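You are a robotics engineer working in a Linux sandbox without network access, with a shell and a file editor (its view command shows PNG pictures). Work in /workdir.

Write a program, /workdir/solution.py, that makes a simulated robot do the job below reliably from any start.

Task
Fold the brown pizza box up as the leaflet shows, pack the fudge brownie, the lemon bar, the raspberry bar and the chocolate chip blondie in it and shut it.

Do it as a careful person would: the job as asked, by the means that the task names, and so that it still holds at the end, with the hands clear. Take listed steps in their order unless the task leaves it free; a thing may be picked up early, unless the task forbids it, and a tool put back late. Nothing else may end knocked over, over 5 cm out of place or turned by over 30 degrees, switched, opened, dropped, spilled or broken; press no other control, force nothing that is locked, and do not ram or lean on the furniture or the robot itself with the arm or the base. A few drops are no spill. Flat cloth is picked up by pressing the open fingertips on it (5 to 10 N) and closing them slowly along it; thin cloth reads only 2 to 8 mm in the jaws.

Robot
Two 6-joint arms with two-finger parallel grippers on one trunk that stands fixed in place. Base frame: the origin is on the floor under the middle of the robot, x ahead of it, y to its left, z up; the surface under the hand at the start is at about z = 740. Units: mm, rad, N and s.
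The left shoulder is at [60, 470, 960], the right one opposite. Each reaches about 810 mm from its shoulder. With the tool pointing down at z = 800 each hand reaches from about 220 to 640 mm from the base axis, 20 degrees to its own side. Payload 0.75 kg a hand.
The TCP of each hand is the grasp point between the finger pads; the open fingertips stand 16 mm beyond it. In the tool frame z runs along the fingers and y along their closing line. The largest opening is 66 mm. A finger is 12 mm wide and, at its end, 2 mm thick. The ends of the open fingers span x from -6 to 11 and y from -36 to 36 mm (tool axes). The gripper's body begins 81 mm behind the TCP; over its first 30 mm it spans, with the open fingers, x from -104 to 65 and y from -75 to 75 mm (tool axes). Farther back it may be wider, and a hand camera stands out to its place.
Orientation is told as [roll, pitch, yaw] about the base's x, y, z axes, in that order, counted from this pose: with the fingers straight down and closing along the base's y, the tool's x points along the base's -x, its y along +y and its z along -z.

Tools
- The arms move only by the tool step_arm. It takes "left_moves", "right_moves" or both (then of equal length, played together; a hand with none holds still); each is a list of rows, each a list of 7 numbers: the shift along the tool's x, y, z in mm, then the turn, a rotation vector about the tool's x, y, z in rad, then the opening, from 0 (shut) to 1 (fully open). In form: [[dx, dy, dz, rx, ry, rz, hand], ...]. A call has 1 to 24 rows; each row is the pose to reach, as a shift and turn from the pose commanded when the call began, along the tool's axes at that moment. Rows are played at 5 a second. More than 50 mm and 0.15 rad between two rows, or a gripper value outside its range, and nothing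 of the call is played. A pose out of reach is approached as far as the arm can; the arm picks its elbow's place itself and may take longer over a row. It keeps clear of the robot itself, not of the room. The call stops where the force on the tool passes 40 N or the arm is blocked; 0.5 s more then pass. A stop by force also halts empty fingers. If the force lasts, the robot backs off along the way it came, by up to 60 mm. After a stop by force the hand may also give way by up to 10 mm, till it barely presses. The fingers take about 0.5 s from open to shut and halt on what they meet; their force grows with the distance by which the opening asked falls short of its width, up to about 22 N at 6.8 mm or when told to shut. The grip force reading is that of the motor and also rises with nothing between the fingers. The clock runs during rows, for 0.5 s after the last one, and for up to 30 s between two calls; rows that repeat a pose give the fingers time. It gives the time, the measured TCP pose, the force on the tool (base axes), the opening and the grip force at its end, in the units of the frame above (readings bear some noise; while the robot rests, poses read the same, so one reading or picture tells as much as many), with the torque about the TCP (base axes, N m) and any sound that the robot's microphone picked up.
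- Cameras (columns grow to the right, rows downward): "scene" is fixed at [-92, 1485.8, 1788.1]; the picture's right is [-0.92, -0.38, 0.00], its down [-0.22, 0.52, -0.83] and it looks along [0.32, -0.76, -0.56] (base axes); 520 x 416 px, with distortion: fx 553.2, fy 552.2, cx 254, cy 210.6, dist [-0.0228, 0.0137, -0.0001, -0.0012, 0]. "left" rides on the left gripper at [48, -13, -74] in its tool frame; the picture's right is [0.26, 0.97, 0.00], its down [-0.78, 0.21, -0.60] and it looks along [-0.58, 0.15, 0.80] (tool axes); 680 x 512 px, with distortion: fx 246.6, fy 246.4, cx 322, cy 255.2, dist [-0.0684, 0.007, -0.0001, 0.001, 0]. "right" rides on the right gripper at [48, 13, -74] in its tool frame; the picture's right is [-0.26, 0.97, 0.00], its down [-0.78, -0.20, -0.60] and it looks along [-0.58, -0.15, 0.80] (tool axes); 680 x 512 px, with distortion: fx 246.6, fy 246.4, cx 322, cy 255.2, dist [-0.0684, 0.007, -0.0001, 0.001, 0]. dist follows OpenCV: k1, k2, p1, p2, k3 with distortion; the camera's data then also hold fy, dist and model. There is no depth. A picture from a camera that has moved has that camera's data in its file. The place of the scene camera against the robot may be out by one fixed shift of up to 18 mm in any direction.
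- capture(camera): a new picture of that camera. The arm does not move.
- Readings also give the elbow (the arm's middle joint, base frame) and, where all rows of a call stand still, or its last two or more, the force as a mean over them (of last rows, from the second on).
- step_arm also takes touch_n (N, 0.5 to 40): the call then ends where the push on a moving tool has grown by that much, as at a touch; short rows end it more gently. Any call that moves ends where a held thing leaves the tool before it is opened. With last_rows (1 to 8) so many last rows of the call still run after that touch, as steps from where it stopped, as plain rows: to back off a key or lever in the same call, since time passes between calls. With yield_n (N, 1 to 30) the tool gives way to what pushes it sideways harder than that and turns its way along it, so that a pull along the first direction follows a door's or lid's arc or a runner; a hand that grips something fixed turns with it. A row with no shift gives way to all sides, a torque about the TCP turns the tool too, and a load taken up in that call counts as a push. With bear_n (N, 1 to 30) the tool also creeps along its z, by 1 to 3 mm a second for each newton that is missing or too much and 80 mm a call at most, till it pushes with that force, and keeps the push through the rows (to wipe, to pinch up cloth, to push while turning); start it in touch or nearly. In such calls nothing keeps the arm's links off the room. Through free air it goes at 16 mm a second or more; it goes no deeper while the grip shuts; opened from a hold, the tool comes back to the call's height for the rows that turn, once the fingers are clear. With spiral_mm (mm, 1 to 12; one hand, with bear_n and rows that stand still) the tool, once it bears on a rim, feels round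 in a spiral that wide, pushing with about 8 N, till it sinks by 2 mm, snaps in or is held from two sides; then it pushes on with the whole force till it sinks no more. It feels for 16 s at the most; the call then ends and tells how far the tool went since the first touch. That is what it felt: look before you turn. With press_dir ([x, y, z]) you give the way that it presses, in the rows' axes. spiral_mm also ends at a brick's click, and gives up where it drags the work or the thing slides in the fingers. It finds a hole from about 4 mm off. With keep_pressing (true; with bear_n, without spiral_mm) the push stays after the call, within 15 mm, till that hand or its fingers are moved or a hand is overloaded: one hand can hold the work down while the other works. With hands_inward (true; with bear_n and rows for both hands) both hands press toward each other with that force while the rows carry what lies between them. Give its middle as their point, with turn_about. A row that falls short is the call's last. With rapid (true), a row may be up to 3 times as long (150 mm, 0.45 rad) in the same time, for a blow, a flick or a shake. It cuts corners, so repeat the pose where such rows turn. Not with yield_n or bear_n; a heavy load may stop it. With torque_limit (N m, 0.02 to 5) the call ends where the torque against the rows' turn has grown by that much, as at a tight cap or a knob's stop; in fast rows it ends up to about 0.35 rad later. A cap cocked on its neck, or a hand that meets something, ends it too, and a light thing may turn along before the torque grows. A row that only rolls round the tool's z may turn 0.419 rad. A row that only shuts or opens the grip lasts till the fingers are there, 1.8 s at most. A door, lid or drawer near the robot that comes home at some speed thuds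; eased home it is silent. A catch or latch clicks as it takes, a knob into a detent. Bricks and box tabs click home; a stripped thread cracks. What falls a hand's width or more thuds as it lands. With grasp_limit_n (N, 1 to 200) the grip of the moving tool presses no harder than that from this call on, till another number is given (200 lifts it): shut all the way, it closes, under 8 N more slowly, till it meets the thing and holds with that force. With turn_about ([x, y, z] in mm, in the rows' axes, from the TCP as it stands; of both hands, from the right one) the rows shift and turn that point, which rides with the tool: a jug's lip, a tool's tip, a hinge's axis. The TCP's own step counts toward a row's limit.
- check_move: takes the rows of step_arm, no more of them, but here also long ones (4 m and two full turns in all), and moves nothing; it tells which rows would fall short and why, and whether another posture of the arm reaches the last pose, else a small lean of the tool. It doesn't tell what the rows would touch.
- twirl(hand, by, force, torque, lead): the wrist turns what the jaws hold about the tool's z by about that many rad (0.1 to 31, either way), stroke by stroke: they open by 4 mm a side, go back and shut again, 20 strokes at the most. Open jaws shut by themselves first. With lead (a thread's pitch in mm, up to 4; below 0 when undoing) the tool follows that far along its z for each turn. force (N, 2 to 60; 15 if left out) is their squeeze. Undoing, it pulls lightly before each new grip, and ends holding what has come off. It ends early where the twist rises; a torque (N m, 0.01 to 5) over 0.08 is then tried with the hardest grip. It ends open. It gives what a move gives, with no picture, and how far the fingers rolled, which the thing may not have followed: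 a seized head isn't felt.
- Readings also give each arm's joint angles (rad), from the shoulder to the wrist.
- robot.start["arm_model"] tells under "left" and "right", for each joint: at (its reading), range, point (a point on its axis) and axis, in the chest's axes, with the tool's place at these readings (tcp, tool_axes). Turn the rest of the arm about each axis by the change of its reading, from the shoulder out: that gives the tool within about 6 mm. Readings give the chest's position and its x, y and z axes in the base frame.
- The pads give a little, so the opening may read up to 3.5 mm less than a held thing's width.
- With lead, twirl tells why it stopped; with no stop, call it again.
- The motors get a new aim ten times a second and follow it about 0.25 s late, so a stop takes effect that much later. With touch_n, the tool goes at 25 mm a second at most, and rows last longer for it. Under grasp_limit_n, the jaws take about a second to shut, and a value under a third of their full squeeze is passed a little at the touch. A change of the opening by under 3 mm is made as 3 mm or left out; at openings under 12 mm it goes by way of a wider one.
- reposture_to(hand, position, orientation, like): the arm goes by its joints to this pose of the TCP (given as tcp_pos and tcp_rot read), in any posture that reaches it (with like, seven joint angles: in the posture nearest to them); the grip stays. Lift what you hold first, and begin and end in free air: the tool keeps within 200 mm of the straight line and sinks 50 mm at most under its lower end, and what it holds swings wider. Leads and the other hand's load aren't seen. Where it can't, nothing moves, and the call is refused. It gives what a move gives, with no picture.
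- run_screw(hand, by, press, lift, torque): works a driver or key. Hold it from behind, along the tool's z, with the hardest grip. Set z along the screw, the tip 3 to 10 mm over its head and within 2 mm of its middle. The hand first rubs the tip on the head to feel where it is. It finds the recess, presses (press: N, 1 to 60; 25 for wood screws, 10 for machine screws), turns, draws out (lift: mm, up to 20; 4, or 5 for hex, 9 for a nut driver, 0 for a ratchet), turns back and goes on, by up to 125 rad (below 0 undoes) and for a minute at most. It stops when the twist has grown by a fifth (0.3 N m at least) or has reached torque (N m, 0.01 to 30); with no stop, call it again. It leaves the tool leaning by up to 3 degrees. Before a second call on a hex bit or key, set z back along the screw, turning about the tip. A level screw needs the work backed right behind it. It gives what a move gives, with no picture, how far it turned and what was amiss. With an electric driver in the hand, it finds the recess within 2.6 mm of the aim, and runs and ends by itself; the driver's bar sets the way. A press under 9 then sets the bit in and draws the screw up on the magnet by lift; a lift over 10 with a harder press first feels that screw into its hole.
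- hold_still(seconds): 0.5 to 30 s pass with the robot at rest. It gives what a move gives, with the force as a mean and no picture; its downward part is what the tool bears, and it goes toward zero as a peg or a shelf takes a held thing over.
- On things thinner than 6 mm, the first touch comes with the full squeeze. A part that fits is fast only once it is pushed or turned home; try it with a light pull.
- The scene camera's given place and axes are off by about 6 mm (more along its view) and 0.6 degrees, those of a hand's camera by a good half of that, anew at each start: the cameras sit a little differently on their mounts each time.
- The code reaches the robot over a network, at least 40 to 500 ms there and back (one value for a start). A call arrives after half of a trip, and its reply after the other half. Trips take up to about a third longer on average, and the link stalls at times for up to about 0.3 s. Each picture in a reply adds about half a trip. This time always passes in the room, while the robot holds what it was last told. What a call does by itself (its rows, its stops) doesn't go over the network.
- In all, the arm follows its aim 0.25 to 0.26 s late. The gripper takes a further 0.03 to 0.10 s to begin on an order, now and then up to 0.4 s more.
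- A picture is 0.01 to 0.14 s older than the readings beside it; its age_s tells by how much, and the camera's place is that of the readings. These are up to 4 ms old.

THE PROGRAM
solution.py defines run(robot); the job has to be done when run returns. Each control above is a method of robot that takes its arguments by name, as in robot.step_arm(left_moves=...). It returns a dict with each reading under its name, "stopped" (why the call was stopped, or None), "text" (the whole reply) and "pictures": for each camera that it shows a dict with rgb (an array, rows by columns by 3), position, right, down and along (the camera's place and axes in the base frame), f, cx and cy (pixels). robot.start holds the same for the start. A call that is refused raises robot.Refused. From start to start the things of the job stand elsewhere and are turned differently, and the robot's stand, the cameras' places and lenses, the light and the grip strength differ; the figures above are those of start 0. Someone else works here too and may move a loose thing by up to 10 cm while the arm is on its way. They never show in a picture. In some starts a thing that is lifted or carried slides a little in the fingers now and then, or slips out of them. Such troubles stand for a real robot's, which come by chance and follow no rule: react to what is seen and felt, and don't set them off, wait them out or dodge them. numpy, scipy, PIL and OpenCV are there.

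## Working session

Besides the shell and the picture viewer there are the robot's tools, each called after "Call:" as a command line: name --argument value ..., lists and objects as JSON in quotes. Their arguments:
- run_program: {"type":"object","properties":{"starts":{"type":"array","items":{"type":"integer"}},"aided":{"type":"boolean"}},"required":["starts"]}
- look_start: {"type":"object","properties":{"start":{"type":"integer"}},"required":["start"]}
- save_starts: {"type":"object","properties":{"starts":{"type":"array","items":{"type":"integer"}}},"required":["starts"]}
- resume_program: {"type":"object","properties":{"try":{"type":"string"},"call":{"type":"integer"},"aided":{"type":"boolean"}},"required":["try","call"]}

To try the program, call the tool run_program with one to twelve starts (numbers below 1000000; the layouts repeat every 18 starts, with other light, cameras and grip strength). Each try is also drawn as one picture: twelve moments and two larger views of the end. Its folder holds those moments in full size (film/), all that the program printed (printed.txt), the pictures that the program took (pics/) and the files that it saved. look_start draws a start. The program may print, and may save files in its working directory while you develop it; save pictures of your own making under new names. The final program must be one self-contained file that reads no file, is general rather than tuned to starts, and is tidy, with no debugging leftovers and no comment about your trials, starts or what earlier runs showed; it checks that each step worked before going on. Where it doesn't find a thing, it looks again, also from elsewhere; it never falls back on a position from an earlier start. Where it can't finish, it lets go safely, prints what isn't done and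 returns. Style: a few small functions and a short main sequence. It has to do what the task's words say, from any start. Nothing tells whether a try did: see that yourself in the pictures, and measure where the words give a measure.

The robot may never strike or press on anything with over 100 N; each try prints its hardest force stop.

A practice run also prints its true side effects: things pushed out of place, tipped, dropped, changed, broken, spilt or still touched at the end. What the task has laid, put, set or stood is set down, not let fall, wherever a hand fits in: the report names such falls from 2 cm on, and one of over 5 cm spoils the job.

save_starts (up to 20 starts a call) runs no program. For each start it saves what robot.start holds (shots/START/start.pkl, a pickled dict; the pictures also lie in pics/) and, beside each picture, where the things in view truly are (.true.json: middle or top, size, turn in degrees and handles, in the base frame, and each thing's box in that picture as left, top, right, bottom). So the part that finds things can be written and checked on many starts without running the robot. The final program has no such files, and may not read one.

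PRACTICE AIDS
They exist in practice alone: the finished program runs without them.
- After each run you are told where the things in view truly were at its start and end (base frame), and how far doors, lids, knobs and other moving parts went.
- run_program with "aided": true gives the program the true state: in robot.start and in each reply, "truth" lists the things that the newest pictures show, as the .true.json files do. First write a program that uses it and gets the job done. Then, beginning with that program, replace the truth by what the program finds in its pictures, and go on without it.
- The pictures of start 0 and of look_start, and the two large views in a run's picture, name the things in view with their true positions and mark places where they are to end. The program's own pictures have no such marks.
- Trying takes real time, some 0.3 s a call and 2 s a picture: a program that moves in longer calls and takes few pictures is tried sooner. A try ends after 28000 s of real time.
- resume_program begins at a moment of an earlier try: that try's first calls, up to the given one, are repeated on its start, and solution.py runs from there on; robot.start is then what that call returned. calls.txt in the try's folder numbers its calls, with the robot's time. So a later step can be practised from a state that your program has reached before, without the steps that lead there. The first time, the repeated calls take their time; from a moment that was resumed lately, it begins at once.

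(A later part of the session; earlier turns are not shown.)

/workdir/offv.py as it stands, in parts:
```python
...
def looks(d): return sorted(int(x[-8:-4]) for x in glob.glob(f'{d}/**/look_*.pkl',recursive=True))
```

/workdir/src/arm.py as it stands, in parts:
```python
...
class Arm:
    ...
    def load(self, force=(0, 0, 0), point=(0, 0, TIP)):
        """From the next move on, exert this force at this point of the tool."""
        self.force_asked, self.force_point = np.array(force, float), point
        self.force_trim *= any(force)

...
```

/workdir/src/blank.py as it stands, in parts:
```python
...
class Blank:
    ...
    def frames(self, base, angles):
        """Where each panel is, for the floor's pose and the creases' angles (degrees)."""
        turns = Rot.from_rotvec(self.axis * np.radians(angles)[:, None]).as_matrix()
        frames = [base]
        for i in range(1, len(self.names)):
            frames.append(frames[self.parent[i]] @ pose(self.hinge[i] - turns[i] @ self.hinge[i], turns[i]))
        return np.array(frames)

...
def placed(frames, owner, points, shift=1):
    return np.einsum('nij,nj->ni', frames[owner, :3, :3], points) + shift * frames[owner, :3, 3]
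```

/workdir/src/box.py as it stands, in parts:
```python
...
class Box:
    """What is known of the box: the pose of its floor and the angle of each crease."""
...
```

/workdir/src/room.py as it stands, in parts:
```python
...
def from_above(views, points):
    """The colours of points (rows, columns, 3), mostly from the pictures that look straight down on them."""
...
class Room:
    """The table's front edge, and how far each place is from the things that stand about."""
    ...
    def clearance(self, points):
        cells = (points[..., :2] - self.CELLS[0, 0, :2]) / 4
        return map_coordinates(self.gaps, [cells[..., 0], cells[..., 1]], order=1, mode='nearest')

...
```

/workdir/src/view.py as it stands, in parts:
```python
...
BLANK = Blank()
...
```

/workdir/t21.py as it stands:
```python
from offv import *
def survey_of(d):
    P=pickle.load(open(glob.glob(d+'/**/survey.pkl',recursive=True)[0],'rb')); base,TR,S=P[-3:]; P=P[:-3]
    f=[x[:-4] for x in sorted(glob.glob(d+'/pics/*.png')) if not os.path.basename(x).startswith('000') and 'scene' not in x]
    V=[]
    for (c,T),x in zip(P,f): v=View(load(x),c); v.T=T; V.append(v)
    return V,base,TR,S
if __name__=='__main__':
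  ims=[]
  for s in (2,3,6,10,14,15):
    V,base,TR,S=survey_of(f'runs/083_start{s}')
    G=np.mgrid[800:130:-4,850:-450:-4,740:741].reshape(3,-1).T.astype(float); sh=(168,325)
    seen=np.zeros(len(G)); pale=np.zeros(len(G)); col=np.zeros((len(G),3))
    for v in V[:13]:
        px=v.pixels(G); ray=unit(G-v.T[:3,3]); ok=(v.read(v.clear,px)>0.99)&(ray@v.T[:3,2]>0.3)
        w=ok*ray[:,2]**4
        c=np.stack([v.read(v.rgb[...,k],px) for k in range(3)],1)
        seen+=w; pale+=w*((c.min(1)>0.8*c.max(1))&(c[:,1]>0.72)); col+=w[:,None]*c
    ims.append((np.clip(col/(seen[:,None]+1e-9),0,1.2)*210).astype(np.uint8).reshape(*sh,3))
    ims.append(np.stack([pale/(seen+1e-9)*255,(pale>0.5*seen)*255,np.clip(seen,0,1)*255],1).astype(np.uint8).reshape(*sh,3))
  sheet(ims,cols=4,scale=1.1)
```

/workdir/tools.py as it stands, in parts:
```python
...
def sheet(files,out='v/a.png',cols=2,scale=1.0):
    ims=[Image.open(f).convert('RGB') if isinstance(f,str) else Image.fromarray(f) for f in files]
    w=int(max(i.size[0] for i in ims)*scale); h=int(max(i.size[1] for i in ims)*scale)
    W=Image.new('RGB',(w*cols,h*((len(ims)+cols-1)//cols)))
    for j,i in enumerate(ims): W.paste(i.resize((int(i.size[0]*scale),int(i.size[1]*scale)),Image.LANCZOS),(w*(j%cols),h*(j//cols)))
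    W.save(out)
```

Call:
run_program --starts '[3,12,2,14]' --aided true

```text
start 3: the program ran to its end; ended at 1658 s after 760 calls; force stops 1, the hardest at 43 N; side effects: none; picture: runs/098_start3/film.png
truly, at the start (base frame, mm): brown pizza box middle [510.0, 313.0, 741.0], turned -3.0 degrees; fudge brownie middle [438.0, -100.0, 754.0], turned -56.0 degrees; brown pizza box inside top [510.0, 314.0, 743.0], turned -3.0 degrees; lemon bar middle [477.0, -164.0, 754.0], turned -58.0 degrees; raspberry bar middle [532.0, -43.0, 754.0], turned -60.0 degrees; chocolate chip blondie middle [571.0, -107.0, 754.0], turned -62.0 degrees; brown pizza box left front ear middle [385.0, 197.0, 741.0], turned to -0.0 degrees (shut 90.0, open 0.0); brown pizza box left side middle [392.0, 320.0, 741.0], turned to 0.0 degrees (shut 90.0, open 0.0); brown pizza box front wall middle [503.0, 190.0, 741.0], turned to -0.0 degrees (shut 90.0, open 0.0); brown pizza box wall top middle [501.0, 160.0, 741.0], turned to -0.0 degrees (shut 90.0, open 0.0); brown pizza box inner wall middle [499.0, 130.0, 741.0], turned to -0.0 degrees (shut 90.0, open 0.0); small baking sheet middle [505.0, -103.0, 746.0], turned -59.0 degrees; air vent middle [460.0, -295.0, 751.0], turned -90.0 degrees; handle ring middle [375.0, -350.0, 757.0], turned -90.0 degrees; brown pizza box left back ear middle [400.0, 442.0, 741.0], turned to 0.0 degrees (shut 90.0, open 0.0); bottle nipple middle [450.0, -380.0, 758.0], turned -90.0 degrees
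truly, at the end (base frame, mm): brown pizza box middle [441.0, 254.0, 742.0], turned -11.0 degrees; fudge brownie middle [438.0, -100.0, 754.0], turned -56.0 degrees; brown pizza box inside top [441.0, 256.0, 743.0], turned -11.0 degrees; lemon bar middle [477.0, -164.0, 754.0], turned -58.0 degrees; raspberry bar middle [532.0, -43.0, 754.0], turned -60.0 degrees; chocolate chip blondie middle [571.0, -107.0, 754.0], turned -62.0 degrees; brown pizza box inner wall middle [411.0, 98.0, 768.0], turned to 84.1 degrees (shut 90.0, open 0.0); brown pizza box left front ear middle [354.0, 169.0, 774.0], turned to 77.4 degrees (shut 90.0, open 0.0); brown pizza box front wall middle [418.0, 133.0, 742.0], turned to 0.0 degrees (shut 90.0, open 0.0); brown pizza box right front ear middle [493.0, 143.0, 775.0], turned to 78.3 degrees (shut 90.0, open 0.0); brown pizza box wall top middle [412.0, 104.0, 742.0], turned to 1.5 degrees (shut 90.0, open 0.0); brown pizza box left side middle [345.0, 272.0, 767.0], turned to 76.5 degrees (shut 90.0, open 0.0); brown pizza box right side middle [539.0, 235.0, 767.0], turned to 72.5 degrees (shut 90.0, open 0.0); brown pizza box right back ear middle [530.0, 336.0, 776.0], turned to 81.6 degrees (shut 90.0, open 0.0); brown pizza box left back ear middle [391.0, 366.0, 774.0], turned to 75.3 degrees (shut 90.0, open 0.0); small baking sheet middle [505.0, -103.0, 746.0], turned -59.0 degrees
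truly, parts that move: brown pizza box left front ear turns from 90 (shut) to 0 (open) degrees: -0 at the start, -43.5 to 135.5 on the way, 77.4 at the end; brown pizza box left side turns from 90 (shut) to 0 (open) degrees: 0 at the start, 0 to 150.4 on the way, 76.5 at the end; brown pizza box front wall turns from 90 (shut) to 0 (open) degrees: -0 at the start, -0.2 to 0.7 on the way, 0 at the end; brown pizza box wall top turns from 90 (shut) to 0 (open) degrees: -0 at the start, -0 to 14.4 on the way, 1.5 at the end; brown pizza box inner wall turns from 90 (shut) to 0 (open) degrees: -0 at the start, -0 to 141 on the way, 84.1 at the end; brown pizza box left back ear turns from 90 (shut) to 0 (open) degrees: 0 at the start, -43.4 to 136.9 on the way, 75.3 at the end; brown pizza box left lid wing turns from 90 (shut) to 0 (open) degrees: 0 at the start, 0 to 0.1 on the way, 0.1 at the end; brown pizza box lid turns from 90 (shut) to 0 (open) degrees: 0 at the start, 0 to 0 on the way, -0 at the end
7 lbe77 ri72 rfe77 rbe83
     f32[g55 F20 to4,in98] f36[g42 F24 in113] f40[g26 F20 to9,in137] f25[g65 F5 to2,in82]
494 983s  [443 255] -11 sh0.96 err [-0.   0.1] 0.2 to5(2) in78(82) le77 lfe77 lbe75 ri72 rfe77 rbe82
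     f28[g52 F21 to4,in104] f32[g41 F23 to6,in121] f35[g29 F20 to8,in138] f25[g66 F4 to2,in87]
517 1040s  [443 257] -11 sh0.95 err [0.8 0.5] 0.1 to5(2) in79(83) le76 lfe77 lbe76 ri72 rfe77 rbe83
     f28[g54 F21 to4,in103] f32[g41 F23 to5,in122] f35[g29 F20 to8,in140] f25[g66 F4 to2,in88]
540 1097s  [443 257] -11 sh0.91 err [0.3 0.8] 0.1 to5(2) in78(84) le77 lfe77 lbe75 ri72 rfe77 rbe83
     f28[g54 F22 to3,in103] f32[g41 F22 to5,in121] f35[g29 F20 to8,in139] f25[g66 F5 to2,in88]
563 1154s  [443 257] -12 sh0.92 err [ 0.3 -0.4] -0.0 to5(2) in78(84) le76 lfe77 lbe76 ri73 rfe77 rbe83
     f28[g53 F22 to3,in103] f32[g43 F23 in118] f35[g28 F21 to8,in141] f25[g66 F4 to2,in88]
585 1210s  [443 257] -11 sh0.92 err [0.4 0.5] 0.1 to5(2) in79(84) le76 lfe77 lbe76 ri72 rfe77 rbe82
     f28[g53 F21 to3,in102] f32[g42 F22 in118] f35[g31 F21 to8,in136] f25[g66 F5 to2,in88]
607 1266s  [442 257] -11 sh0.92 err [0.2 0.4] 0.1 to5(2) in79(84) le77 lfe77 lbe76 ri72 rfe77 rbe82
     f28[g54 F20 to3,in102] f32[g40 F20 to5,in121] f35[g29 F22 to8,in139] f25[g66 F5 to2,in87]
629 1321s  [443 257] -12 sh0.93 err [ 0.6 -0.2] -0.0 to5(2) in78(84) le76 lfe77 lbe76 ri73 rfe77 rbe82
     f28[g52 F22 to4,in104] f32[g41 F20 to5,in121] f35[g31 F20 to8,in137] f25[g65 F8 to2,in88]
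651 1377s  [442 258] -12 sh0.91 err [0.9 0.3] 0.0 to5(2) in78(84) le77 lfe77 lbe76 ri72 rfe77 rbe82
     f28[g53 F20 to3,in103] f32[g43 F23 to5,in119] f35[g29 F19 to8,in140] f25[g66 F4 to2,in88]
674 1434s  [441 252] -11 sh0.92 err [-0.1  0.5] 0.6 to5(2) in78(84) le76 lfe77 lbe77 ri72 rfe77 rbe82
     f28[g53 F20 to3,in102] f32[g42 F22 in118] f35[g31 F21 to8,in136] f25[g65 F5 to2,in87]
695 1489s  [441 252] -11 sh0.92 err [-0.  -0.7] 0.6 to5(2) in78(84) le76 lfe77 lbe76 ri73 rfe77 rbe82
     f28[g51 F23 to4,in104] f32[g40 F23 to5,in121] f35[g29 F21 to8,in138] f25[g66 F5 to2,in87]
717 1545s  [441 252] -11 sh0.92 err [ 1.  -0.1] 0.6 to5(2) in78(84) le76 lfe77 lbe76 ri73 rfe77 rbe82
     f28[g54 F20 to3,in102] f32[g43 F22 in118] f35[g31 F21 to8,in136] f25[g66 F6 to2,in88]
740 1602s  [441 252] -11 sh0.92 err [-0.3  0. ] 0.5 to5(2) in78(84) le76 lfe76 lbe77 ri73 rfe77 rbe83
     f28[g54 F22 to3,in103] f32[g40 F19 to5,in122] f35[g28 F21 to8,in140] f25[g66 F5 to2,in87]
TROUBLE the inner crease does not stay folded

start 12: the program ran to its end; ended at 1448 s after 725 calls; force stops 4, the hardest at 42 N; side effects: shoe basket was pushed out of place; picture: runs/098_start12/film.png
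truly, at the start (base frame, mm): brown pizza box middle [507.0, 284.0, 741.0], turned -3.0 degrees; fudge brownie middle [387.0, -63.0, 754.0], turned -112.0 degrees; brown pizza box inside top [507.0, 286.0, 743.0], turned -3.0 degrees; lemon bar middle [355.0, -132.0, 754.0], turned -114.0 degrees; raspberry bar middle [486.0, -110.0, 754.0], turned -116.0 degrees; chocolate chip blondie middle [455.0, -178.0, 754.0], turned -118.0 degrees; small baking sheet middle [421.0, -121.0, 746.0], turned -115.0 degrees; brown pizza box left side middle [389.0, 291.0, 741.0], turned to 0.0 degrees (shut 90.0, open 0.0); brown pizza box left front ear middle [382.0, 168.0, 741.0], turned to -0.0 degrees (shut 90.0, open 0.0); air vent middle [410.0, -295.0, 751.0], turned -90.0 degrees; brown pizza box front wall middle [499.0, 161.0, 741.0], turned to -0.0 degrees (shut 90.0, open 0.0); brown pizza box wall top middle [498.0, 131.0, 741.0], turned to -0.0 degrees (shut 90.0, open 0.0); brown pizza box left back ear middle [396.0, 413.0, 741.0], turned to 0.0 degrees (shut 90.0, open 0.0); brown pizza box inner wall middle [496.0, 102.0, 741.0], turned to -0.0 degrees (shut 90.0, open 0.0); brown pizza box back wall middle [514.0, 407.0, 741.0], turned to -0.0 degrees (shut 90.0, open 0.0); handle ring middle [325.0, -350.0, 757.0], turned -90.0 degrees
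truly, at the end (base frame, mm): brown pizza box middle [462.0, 245.0, 742.0], turned -9.0 degrees; fudge brownie middle [387.0, -63.0, 754.0], turned -112.0 degrees; brown pizza box inside top [463.0, 247.0, 743.0], turned -9.0 degrees; lemon bar middle [355.0, -132.0, 754.0], turned -114.0 degrees; raspberry bar middle [486.0, -110.0, 754.0], turned -116.0 degrees; chocolate chip blondie middle [455.0, -178.0, 754.0], turned -118.0 degrees; brown pizza box inner wall middle [442.0, 109.0, 795.0], turned to 84.1 degrees (shut 90.0, open 0.0); brown pizza box wall top middle [441.0, 101.0, 769.0], turned to 1.5 degrees (shut 90.0, open 0.0); brown pizza box left front ear middle [387.0, 161.0, 767.0], turned to 86.9 degrees (shut 90.0, open 0.0); brown pizza box front wall middle [445.0, 127.0, 755.0], turned to 29.6 degrees (shut 90.0, open 0.0); brown pizza box right front ear middle [511.0, 140.0, 769.0], turned to 82.2 degrees (shut 90.0, open 0.0); brown pizza box left side middle [372.0, 259.0, 768.0], turned to 91.0 degrees (shut 90.0, open 0.0); brown pizza box right side middle [554.0, 231.0, 768.0], turned to 88.3 degrees (shut 90.0, open 0.0); small baking sheet middle [421.0, -121.0, 746.0], turned -115.0 degrees; brown pizza box left back ear middle [416.0, 349.0, 768.0], turned to 84.1 degrees (shut 90.0, open 0.0); brown pizza box right back ear middle [539.0, 332.0, 769.0], turned to 82.4 degrees (shut 90.0, open 0.0)
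truly, parts that move: brown pizza box left side turns from 90 (shut) to 0 (open) degrees: 0 at the start, 0 to 154.2 on the way, 91 at the end; brown pizza box left front ear turns from 90 (shut) to 0 (open) degrees: -0 at the start, -57 to 140.2 on the way, 86.9 at the end; brown pizza box front wall turns from 90 (shut) to 0 (open) degrees: -0 at the start, -0.1 to 93 on the way, 29.6 at the end; brown pizza box wall top turns from 90 (shut) to 0 (open) degrees: -0 at the start, -0 to 14.8 on the way, 1.5 at the end; brown pizza box left back ear turns from 90 (shut) to 0 (open) degrees: 0 at the start, -57.1 to 143.4 on the way, 84.1 at the end; brown pizza box inner wall turns from 90 (shut) to 0 (open) degrees: -0 at the start, -0 to 140.1 on the way, 84.1 at the end; brown pizza box back wall turns from 90 (shut) to 0 (open) degrees: -0 at the start, -2.8 to 0.1 on the way, -0.3 at the end; brown pizza box left lid wing turns from 90 (shut) to 0 (open) degrees: 0 at the start, 0 to 0.1 on the way, 0.1 at the end
) in79(84) le74 lfe82 lbe85 ri74 rfe79 rbe82
     a2[g44 F30 fr60] f30[g43 F18 lfe90,fr86,in81,rfe89] f34[g42 F24 lfe94,fr90,rfe94] f38[g41 F18 lfe100,fr92,rfe100] f25[g66 F2 lfe84,fr54,rfe78]
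625 1168s  [455 266] -6 sh0.96 err [0.7 1.5] 0.6 fr52 to5(2) in76(80) le76 lfe82 lbe87 ri76 rfe79 rbe82
== mark front 625 1168s
   plan 0.2 3.2 [450. 240.] -5 -1
628 1174s  [455 264] -6 sh0.95 err [ 0.4 -0. ] 0.6 fr52 to4 in77(80) le78 lfe82 lbe85 ri77 rfe79 rbe83
     wall[g2 F1 le92,lfe89]
639 1188s  [454 242] -4 sh0.94 err [1. 0.] 0.4 fr52 to3 in78 le92 lfe88 lbe84 ri77 rfe79 rbe83
642 1192s  [453 243] -4 sh0.91 err [0.3 1. ] 0.5 fr51 to3 in79 le94 lfe88 lbe84 ri78 rfe76 rbe80
     wall[g2 F-0 ri92,rfe89]
== mark square 649 1204s
652 1207s  [451 241] -3 sh0.96 err [ 1.  -0.3] 0.0 fr51 to2 in81 le93 lfe90 lbe84 ri91 rfe76(88) rbe84
     touch[g0 F3 ] f59[g0 F4 fr57,in90] f67[g0 F3 fr59,in100] f75[g0 F4 fr50,to4,in117] f83[g0 F9 ] f91[g0 F13 ] N13[g0 F16 lfe103,fr53,rfe103] N20[g0 F17 lfe106,rfe105] N27[g0 F27 ] N32[g0 F31 ]
== mark raised 673 1236s
     z62[g50 F2 lfe110,rfe108] R[g0 F33 ] z50[g49 F12 lfe108,rfe106] R[g0 F34 lfe106,rfe104] z40[g41 F21 lfe103,rfe102] R[g0 F34 ] z30[g36 F30 ] R[g0 F33 ]
   ! 684 ['stopped in row 4 (left hand): the force on the tool passed its limit at 41 N (the readings are from after the stop); the commanded pose is now the measured one']
     z20[g32 F6 ] R[g0 F18 ] z15[g24 F29 ] R[g0 F28 ]
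   ! 688 ['stopped in row 5 (left hand): the force on the tool passed its limit at 40 N (the readings are from after the stop); the commanded pose is now the measured one']
     z15[g29 F3 ] R[g0 F26 lfe98,rfe98] z15[g23 F27 ] R[g0 F38 ] z15[g23 F18 ] R[g0 F36 ] z15[g23 F25 ] R[g0 F36 ] z15[g22 F27 ] R[g0 F36 ] z15[g23 F14 ] R[g0 F34 ] z15[g22 F22 ] R[g0 F36 ] z15[g22 F24 ] R[g0 F36 lfe100]
   ! 704 ['stopped in row 3 (right hand): the force on the tool passed its limit at 42 N (the readings are from after the stop); the commanded pose is now the measured one']
     z15[g20 F6 lfe89,fr46,rfe89] R[g0 F33 fr44] z15[g18 F18 ] R[g0 F35 ]
   ! 708 ['stopped in row 5 (right hand): the force on the tool passed its limit at 40 N (the readings are from after the stop); the commanded pose is now the measured one']
     z15[g18 F4 fr40] R[g0 F34 fr34,in123] z15[g22 F9 ] R[g0 F34 ] z15[g16 F17 ] R[g0 F35 ] z15[g16 F20 ] R[g0 F35 ]
725 1448s  [470 244] -9 sh0.85 err [ 1.4 -0.8] 0.7 fr30 to18(2) in97(84) le91 lfe88 lbe84 ri88 rfe78(82) rbe85(82)
TROUBLE once

start 2: the program ran to its end; ended at 1460 s after 754 calls; force stops 2, the hardest at 40 N; side effects: baby shoe2 was pushed out of place; picture: runs/098_start2/film.png
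truly, at the start (base frame, mm): brown pizza box middle [360.0, 124.0, 741.0], turned 1.0 degrees; fudge brownie middle [529.0, -236.0, 754.0], turned 96.0 degrees; brown pizza box inside top [360.0, 126.0, 743.0], turned 1.0 degrees; lemon bar middle [525.0, -161.0, 754.0], turned 94.0 degrees; raspberry bar middle [419.0, -241.0, 754.0], turned 92.0 degrees; chocolate chip blondie middle [416.0, -166.0, 754.0], turned 90.0 degrees; brown pizza box front wall middle [362.0, 1.0, 741.0], turned to -0.0 degrees (shut 90.0, open 0.0); brown pizza box wall top middle [363.0, -29.0, 741.0], turned to -0.0 degrees (shut 90.0, open 0.0); brown pizza box inner wall middle [363.0, -58.0, 741.0], turned to -0.0 degrees (shut 90.0, open 0.0); brown pizza box left front ear middle [244.0, 0.0, 741.0], turned to -0.0 degrees (shut 90.0, open 0.0); brown pizza box left side middle [242.0, 122.0, 741.0], turned to 0.0 degrees (shut 90.0, open 0.0); brown pizza box right front ear middle [480.0, 3.0, 741.0], turned to -0.0 degrees (shut 90.0, open 0.0); brown pizza box right side middle [479.0, 126.0, 741.0], turned to 0.0 degrees (shut 90.0, open 0.0); brown pizza box back wall middle [359.0, 247.0, 741.0], turned to -0.0 degrees (shut 90.0, open 0.0); small baking sheet middle [472.0, -201.0, 746.0], turned 93.0 degrees; brown pizza box left back ear middle [241.0, 245.0, 741.0], turned to 0.0 degrees (shut 90.0, open 0.0)
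truly, at the end (base frame, mm): brown pizza box middle [409.0, 166.0, 742.0], turned -7.0 degrees; fudge brownie middle [529.0, -236.0, 754.0], turned 96.0 degrees; brown pizza box inside top [410.0, 168.0, 743.0], turned -7.0 degrees; lemon bar middle [525.0, -161.0, 754.0], turned 94.0 degrees; raspberry bar middle [419.0, -241.0, 754.0], turned 92.0 degrees; chocolate chip blondie middle [416.0, -166.0, 754.0], turned 90.0 degrees; brown pizza box inner wall middle [394.0, 43.0, 801.0], turned to 84.9 degrees (shut 90.0, open 0.0); brown pizza box wall top middle [393.0, 28.0, 779.0], turned to 4.8 degrees (shut 90.0, open 0.0); brown pizza box front wall middle [395.0, 50.0, 759.0], turned to 41.5 degrees (shut 90.0, open 0.0); brown pizza box left front ear middle [336.0, 79.0, 768.0], turned to 86.5 degrees (shut 90.0, open 0.0); brown pizza box right front ear middle [460.0, 63.0, 769.0], turned to 85.2 degrees (shut 90.0, open 0.0); brown pizza box left side middle [319.0, 177.0, 768.0], turned to 90.0 degrees (shut 90.0, open 0.0); brown pizza box right side middle [501.0, 155.0, 768.0], turned to 88.8 degrees (shut 90.0, open 0.0); brown pizza box left back ear middle [359.0, 272.0, 768.0], turned to 78.4 degrees (shut 90.0, open 0.0); brown pizza box right back ear middle [484.0, 255.0, 769.0], turned to 81.9 degrees (shut 90.0, open 0.0); small baking sheet middle [472.0, -201.0, 746.0], turned 93.0 degrees
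truly, parts that move: brown pizza box front wall turns from 90 (shut) to 0 (open) degrees: -0 at the start, -0.1 to 91.3 on the way, 41.5 at the end; brown pizza box wall top turns from 90 (shut) to 0 (open) degrees: -0 at the start, -0 to 16 on the way, 4.8 at the end; brown pizza box inner wall turns from 90 (shut) to 0 (open) degrees: -0 at the start, -0 to 141.3 on the way, 84.9 at the end; brown pizza box left front ear turns from 90 (shut) to 0 (open) degrees: -0 at the start, -41.9 to 145.1 on the way, 86.5 at the end; brown pizza box left side turns from 90 (shut) to 0 (open) degrees: 0 at the start, 0 to 150 on the way, 90 at the end; brown pizza box right front ear turns from 90 (shut) to 0 (open) degrees: -0 at the start, -39.4 to 131.2 on the way, 85.2 at the end; brown pizza box right side turns from 90 (shut) to 0 (open) degrees: 0 at the start, 0 to 149.5 on the way, 88.8 at the end; brown pizza box back wall turns from 90 (shut) to 0 (open) degrees: -0 at the start, -1.9 to 0.1 on the way, -0.3 at the end
-0.2  0.9] 0.5 to5 in84 le90 lfe90(86) lbe80 ri72 rfe78 rbe84
     a2[g62 F31 fr6,in86] a8[g61 F24 fr11] a24[g60 F26 fr27,to7,in94] a36[g59 F26 fr37,in96] a46[g58 F24 fr47] f36[g64 F12 fr20,to5,in90]
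598 1039s  [407 157] -28 sh0.90 err [-0.8  0.5] 0.0 fr20 to5 in83 le89 lfe87 lbe80 ri72 rfe78 rbe83
     a2[g65 F27 fr26] a8[g64 F26 fr32] a15[g62 F24 fr42] a24[g60 F26 fr53] a36[g57 F20 fr68,rfe82] a38[g56 F28 fr71] f36[g64 F11 fr56,rfe78]
627 1084s  [405 160] -28 sh0.88 err [-1.2  0.8] -0.3 fr37 to5 in82(84) le89 lfe87 lbe79 ri71 rfe78 rbe84
     a2[g48 F31 fr55] a8[g41 F25 fr68,rfe82] f30[g40 F22 fr90,in79,lfe90,rfe99,ri76] f34[g41 F19 lfe100] f38[g41 F19 lfe110] f25[g65 F8 fr52,to5,lfe87,rfe78]
655 1147s  [403 151] -28 sh0.90 err [-0.3  1.9] -0.0 fr52 to4 in77 le89 lfe87 lbe80 ri76 rfe78 rbe84
== mark front 655 1147s
   plan 0.8 194.7 [400. 150.] -5 -1
658 1153s  [403 149] -28 sh0.76 err [-0.8  0.3] -0.1 fr53 to4 in77 le88 lfe88 lbe78 ri77 rfe78 rbe82
     wall[g3 F-1 lfe89,le92]
669 1168s  [402 149] -6 sh0.93 err [-0.  -0.1] -0.1 fr52 to3 in78 le90 lfe89 lbe78 ri77 rfe79 rbe82
672 1171s  [402 150] -6 sh0.90 err [0.2 0.7] -0.0 fr52 to3 in78 le91 lfe89 lbe78 ri78 rfe73(78) rbe85(82)
     wall[g3 F-0 rfe89,ri92]
== mark square 679 1183s
682 1186s  [397 149] -6 sh0.88 err [-2.1  0.3] -0.1 fr50 to5 in79 le92 lfe90(87) lbe79 ri87 rfe73(87) rbe85(82)
     touch[g0 F2 ] f58[g0 F3 fr57,in86] f67[g0 F4 in101] f75[g0 F3 fr51,in112] f83[g0 F8 in113,rfe88] f91[g0 F12 ] N13[g0 F16 lfe98,rfe97] N20[g0 F19 lfe103,rfe102] N27[g0 F26 lfe107,rfe106] N32[g0 F33 lfe112,rfe110]
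== mark raised 703 1216s
     z62[g50 F0 fr59,lfe123,rfe119] R[g0 F34 ] z50[g48 F19 ] R[g0 F29 rfe116] z40[g43 F19 rfe115] R[g0 F37 ] z30[g36 F26 lfe116,rfe111] R[g0 F32 lfe114,rfe109]
   ! 714 ['stopped in row 4 (left hand): the force on the tool passed its limit at 40 N (the readings are from after the stop); the commanded pose is now the measured one']
     z20[g28 F6 lfe106,rfe100] R[g0 F20 lfe98,rfe92] z15[g24 F24 lfe94,rfe89] R[g0 F28 ] z15[g24 F25 lfe89] R[g0 F29 ] z15[g24 F24 ] R[g0 F34 ] z15[g24 F14 ] R[g0 F33 ] z15[g24 F23 ] R[g0 F39 ] z15[g24 F26 ] R[g0 F34 ] z15[g23 F11 ] R[g0 F32 ] z15[g23 F23 ] R[g0 F37 ] z15[g23 F26 ] R[g0 F37 ] z15[g23 F13 ] R[g0 F32 ] z15[g22 F22 ] R[g0 F36 ] z15[g22 F24 ] R[g0 F36 ] z15[g22 F13 ] R[g0 F31 ] z15[g22 F20 ] R[g0 F36 ] z15[g22 F24 ] R[g0 F36 ]
754 1460s  [412 167] -7 sh0.91 err [2.1 0.5] 0.2 fr41 to7 in84 le88 lfe88 lbe80 ri90 rfe73(85) rbe83
TROUBLE once

start 14: the program ran to its end; ended at 1276 s after 692 calls; force stops 9, the hardest at 43 N; side effects: none; picture: runs/098_start14/film.png
truly, at the start (base frame, mm): brown pizza box middle [396.0, 294.0, 741.0], turned -14.0 degrees; fudge brownie middle [370.0, -104.0, 754.0], turned -6.0 degrees; brown pizza box inside top [397.0, 296.0, 743.0], turned -14.0 degrees; lemon bar middle [445.0, -115.0, 754.0], turned -8.0 degrees; raspberry bar middle [387.0, 5.0, 754.0], turned -10.0 degrees; chocolate chip blondie middle [461.0, -6.0, 754.0], turned -12.0 degrees; small baking sheet middle [416.0, -55.0, 746.0], turned -9.0 degrees; brown pizza box inner wall middle [351.0, 117.0, 741.0], turned to -0.0 degrees (shut 90.0, open 0.0); brown pizza box wall top middle [358.0, 146.0, 741.0], turned to -0.0 degrees (shut 90.0, open 0.0); brown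 pizza box front wall middle [366.0, 175.0, 741.0], turned to -0.0 degrees (shut 90.0, open 0.0); brown pizza box left front ear middle [252.0, 205.0, 741.0], turned to -0.0 degrees (shut 90.0, open 0.0); brown pizza box left side middle [282.0, 324.0, 741.0], turned to 0.0 degrees (shut 90.0, open 0.0); air vent middle [360.0, -245.0, 751.0], turned -90.0 degrees; brown pizza box right front ear middle [480.0, 146.0, 741.0], turned to -0.0 degrees (shut 90.0, open 0.0); bottle collar middle [450.0, -245.0, 752.0], turned -90.0 degrees; brown pizza box right side middle [511.0, 265.0, 741.0], turned to 0.0 degrees (shut 90.0, open 0.0)
truly, at the end (base frame, mm): brown pizza box middle [425.0, 276.0, 742.0], turned 2.0 degrees; fudge brownie middle [370.0, -104.0, 754.0], turned -6.0 degrees; brown pizza box inside top [425.0, 277.0, 743.0], turned 2.0 degrees; lemon bar middle [445.0, -115.0, 754.0], turned -8.0 degrees; raspberry bar middle [387.0, 5.0, 754.0], turned -10.0 degrees; chocolate chip blondie middle [461.0, -6.0, 754.0], turned -12.0 degrees; brown pizza box inner wall middle [429.0, 151.0, 801.0], turned to 83.5 degrees (shut 90.0, open 0.0); brown pizza box wall top middle [429.0, 137.0, 779.0], turned to 4.7 degrees (shut 90.0, open 0.0); brown pizza box front wall middle [428.0, 159.0, 759.0], turned to 41.1 degrees (shut 90.0, open 0.0); brown pizza box left front ear middle [367.0, 180.0, 767.0], turned to 88.3 degrees (shut 90.0, open 0.0); brown pizza box right front ear middle [490.0, 182.0, 768.0], turned to 86.3 degrees (shut 90.0, open 0.0); brown pizza box left side middle [335.0, 273.0, 768.0], turned to 91.9 degrees (shut 90.0, open 0.0); brown pizza box right side middle [517.0, 278.0, 768.0], turned to 89.9 degrees (shut 90.0, open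 0.0); small baking sheet middle [416.0, -55.0, 746.0], turned -9.0 degrees; brown pizza box left back ear middle [361.0, 370.0, 767.0], turned to 84.5 degrees (shut 90.0, open 0.0); brown pizza box right back ear middle [485.0, 375.0, 768.0], turned to 82.0 degrees (shut 90.0, open 0.0)
truly, parts that move: brown pizza box inner wall turns from 90 (shut) to 0 (open) degrees: -0 at the start, -0.2 to 138.9 on the way, 83.5 at the end; brown pizza box wall top turns from 90 (shut) to 0 (open) degrees: -0 at the start, -0.4 to 15.8 on the way, 4.7 at the end; brown pizza box front wall turns from 90 (shut) to 0 (open) degrees: -0 at the start, -0.1 to 91.3 on the way, 41.1 at the end; brown pizza box left front ear turns from 90 (shut) to 0 (open) degrees: -0 at the start, -60.5 to 141.8 on the way, 88.3 at the end; brown pizza box left side turns from 90 (shut) to 0 (open) degrees: 0 at the start, 0 to 155.3 on the way, 91.9 at the end; brown pizza box right front ear turns from 90 (shut) to 0 (open) degrees: -0 at the start, -48.6 to 133.5 on the way, 86.3 at the end; brown pizza box right side turns from 90 (shut) to 0 (open) degrees: 0 at the start, 0 to 151.8 on the way, 89.9 at the end; brown pizza box lid turns from 90 (shut) to 0 (open) degrees: 0 at the start, 0 to 0.1 on the way, -0 at the end
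3[g0 F15 lfe98,rfe99] N20[g0 F19 lfe102,rfe103] N27[g0 F24 lfe105,rfe105] N32[g0 F35 lfe108,rfe108]
== mark raised 639 1159s
     z62[g50 F1 lfe111,rfe110] R[g0 F33 ] z50[g46 F13 ] R[g0 F34 ] z40[g42 F21 ] R[g0 F34 ]
   ! 648 ['stopped in row 5 (left hand): the force on the tool passed its limit at 40 N (the readings are from after the stop); the commanded pose is now the measured one']
     z30[g39 F5 lfe104,rfe104] R[g0 F21 lfe98,rfe98] z20[g25 F27 lfe96,rfe95] R[g0 F28 ]
   ! 652 ['stopped in row 5 (left hand): the force on the tool passed its limit at 40 N (the readings are from after the stop); the commanded pose is now the measured one']
     z15[g28 F8 ] R[g0 F29 fr48,lfe88,rfe88]
   ! 654 ['stopped in row 3 (left hand): the force on the tool passed its limit at 40 N (the readings are from after the stop); the commanded pose is now the measured one']
     z15[g23 F5 ] R[g0 F32 ]
   ! 656 ['stopped in row 3 (left hand): the force on the tool passed its limit at 40 N (the readings are from after the stop); the commanded pose is now the measured one']
     z15[g26 F5 ] R[g0 F34 fr44,rfe95] z15[g21 F16 ]
   ! 660 ['stopped in row 2 (right hand): the force on the tool passed its limit at 42 N (the readings are from after the stop); the commanded pose is now the measured one']
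     R[g0 F3 ] z15[g17 F16 fr39,ba-3,rfe88] R[g0 F31 ] z15[g16 F16 ] R[g0 F35 ] z15[g20 F2 to1,in123] R[g0 F28 ] z15[g14 F13 ] R[g0 F32 ] z15[g13 F13 ] R[g0 F35 ]
   ! 671 ['stopped in row 2 (right hand): the force on the tool passed its limit at 43 N (the readings are from after the stop); the commanded pose is now the measured one']
     z15[g23 F0 fr35,to5,in120] R[g0 F38 to-0,in125]
   ! 673 ['stopped in row 1 (right hand): the force on the tool passed its limit at 40 N (the readings are from after the stop); the commanded pose is now the measured one']
     z15[g24 F1 fr33,to5,in120]
   ! 674 ['stopped in row 4 (right hand): the force on the tool passed its limit at 41 N (the readings are from after the stop); the commanded pose is now the measured one']
     R[g0 F1 ] z15[g16 F14 ] R[g0 F33 to1,in125] z15[g20 F6 ] R[g0 F31 ] z15[g18 F15 ] R[g0 F37 ] z15[g18 F14 ]
   ! 683 ['stopped in row 2 (right hand): the force on the tool passed its limit at 40 N (the readings are from after the stop); the commanded pose is now the measured one']
     R[g0 F2 ]
692 1275s  [422 277] 2 sh0.97 err [0.8 0.7] -0.2 fr41 to13(5) in76(84) ba0(-4) le91 lfe90 lbe86 ri90 rfe81(86) rbe84
TROUBLE once
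```

```bash
cd /workdir; for s in 12 2; do grep -E "^[0-9]+ [0-9]+s|plan|mark" runs/098_start$s/printed.txt | cut -c1-48 | awk '{printf "%s | ", $0} END{print ""}' | sed 's/err \[[^|]*|/|/g; s/  */ /g; s/sh0\.//g' | cut -c1-2600; done; cat > t26.py <<'E'
from t21 import *
ims=[]
for s in sys.argv[1:]:
    d='runs/'+s; V,base,TR,S=survey_of(d); b=Box(); b.base=base; r=Room(V[:13],b)
    col=(from_above(V[:13],Room.CELLS).clip(0,1.2)*210).astype(np.uint8); col=np.ascontiguousarray(col)
    col[(r.gaps<=0)&(r.gaps>-6)]=(0,0,255)
    col=cv2.resize(col,None,fx=2,fy=2)
    for n in looks(d):
        P=pickle.load(open(glob.glob(f'{d}/**/look_{n:04d}.pkl',recursive=True)[0],'rb')); B,A,_=P['after']
        for p in placed(BLANK.frames(B,A),BLANK.owner,BLANK.point)[BLANK.crease<0][::2]:
            if r.clearance(p[None])[0]<25: cv2.circle(col,(int((p[1]+500)/2),int((p[0]-100)/2)),1,(255,0,0),-1)
    ims.append(col[:,200:])
sheet(ims,cols=2,scale=1.3)
E
python t26.py 098_start12 098_start2
```

```text
== mark s 43 52s | plan 0.2 6.0 [490. 290.] -3 0 | 46 55s [514 284] -3 89 | 68 79s [487 292] -3 90 | 71 83s [487 292] -4 95 | 109 130s [494 291] -4 93 | 137 172s [503 292] -3 91 | 160 227s [497 289] -3 95 | plan 0.3 32.2 [450. 290.] -3 -1 | 163 230s [496 289] -3 95 | 174 246s [452 290] -3 95 | 177 249s [451 291] -3 94 | 214 296s [452 291] -4 91 | 241 338s [446 292] -4 93 | 263 391s [437 294] -4 93 | == mark sides 263 391s | 266 396s [437 294] -4 92 | 286 457s [418 312] 6 86 | 289 461s [418 312] 6 92 | 309 523s [439 333] -8 91 | plan 0.3 28.6 [460. 290.] -10 1 | 312 529s [438 333] -8 90 | 323 544s [459 292] -10 85 | 326 548s [459 292] -10 88 | 346 609s [441 285] -18 89 | 349 613s [441 285] -18 89 | 369 673s [453 267] -7 92 | == mark ears 369 673s | 372 678s [453 268] -7 92 | 410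 726s [454 269] -6 94 | 438 791s [454 285] -6 92 | 465 856s [454 263] -6 96 | 488 910s [454 263] -6 95 | 509 961s [453 264] -6 98 | 531 1015s [454 264] -6 97 | == mark inner 531 1015s | 534 1018s [455 264] -6 93 | 572 1066s [455 272] -6 96 | 599 1106s [455 276] -6 94 | 625 1168s [455 266] -6 96 | == mark front 625 1168s | plan 0.2 3.2 [450. 240.] -5 -1 | 628 1174s [455 264] -6 95 | 639 1188s [454 242] -4 94 | 642 1192s [453 243] -4 91 | == mark square 649 1204s | 652 1207s [451 241] -3 96 | == mark raised 673 1236s | 725 1448s [470 244] -9 85 | 
== mark s 43 50s | 46 54s [362 125] 1 94 | 87 108s [345 124] -1 77 | 115 148s [348 123] 1 93 | 140 180s [354 123] 2 91 | 164 236s [347 124] 2 92 | plan 0.5 90.2 [430. 150.] 15 1 | 167 239s [348 124] 2 87 | 178 254s [432 150] 15 90 | 181 258s [432 150] 15 93 | 210 291s [432 150] 15 92 | 250 350s [443 149] 15 88 | 279 395s [448 157] 16 92 | 305 434s [439 151] 15 87 | 328 488s [451 152] 16 94 | 352 543s [444 152] 17 95 | == mark sides 352 543s | 355 549s [443 152] 17 91 | 375 608s [425 160] 26 89 | plan 0.5 76.1 [360. 190.] 26 1 | 378 614s [424 160] 26 92 | 389 629s [361 190] 26 90 | 392 634s [361 190] 26 90 | 412 694s [372 214] 15 83 | plan 0.5 79.0 [420. 160.] 15 1 | 415 700s [372 214] 15 81 | 426 716s [417 160] 14 83 | 429 722s [417 159] 15 87 | 449 782s [396 135] 5 87 | 452 785s [396 135] 5 86 | 472 845s [418 122] 17 87 | == mark ears 472 845s | plan 1.5 252.0 [390. 140.] -30 -1 | 475 850s [417 121] 17 91 | 486 866s [395 143] -29 83 | 489 871s [395 144] -29 87 | 527 919s [396 147] -28 85 | 557 988s [400 149] -28 97 | == mark inner 557 988s | 560 992s [399 149] -28 96 | 598 1039s [407 157] -28 90 | 627 1084s [405 160] -28 88 | 655 1147s [403 151] -28 90 | == mark front 655 1147s | plan 0.8 194.7 [400. 150.] -5 -1 | 658 1153s [403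 149] -28 76 | 669 1168s [402 149] -6 93 | 672 1171s [402 150] -6 90 | == mark square 679 1183s | 682 1186s [397 149] -6 88 | == mark raised 703 1216s | 754 1460s [412 167] -7 91 | 
```

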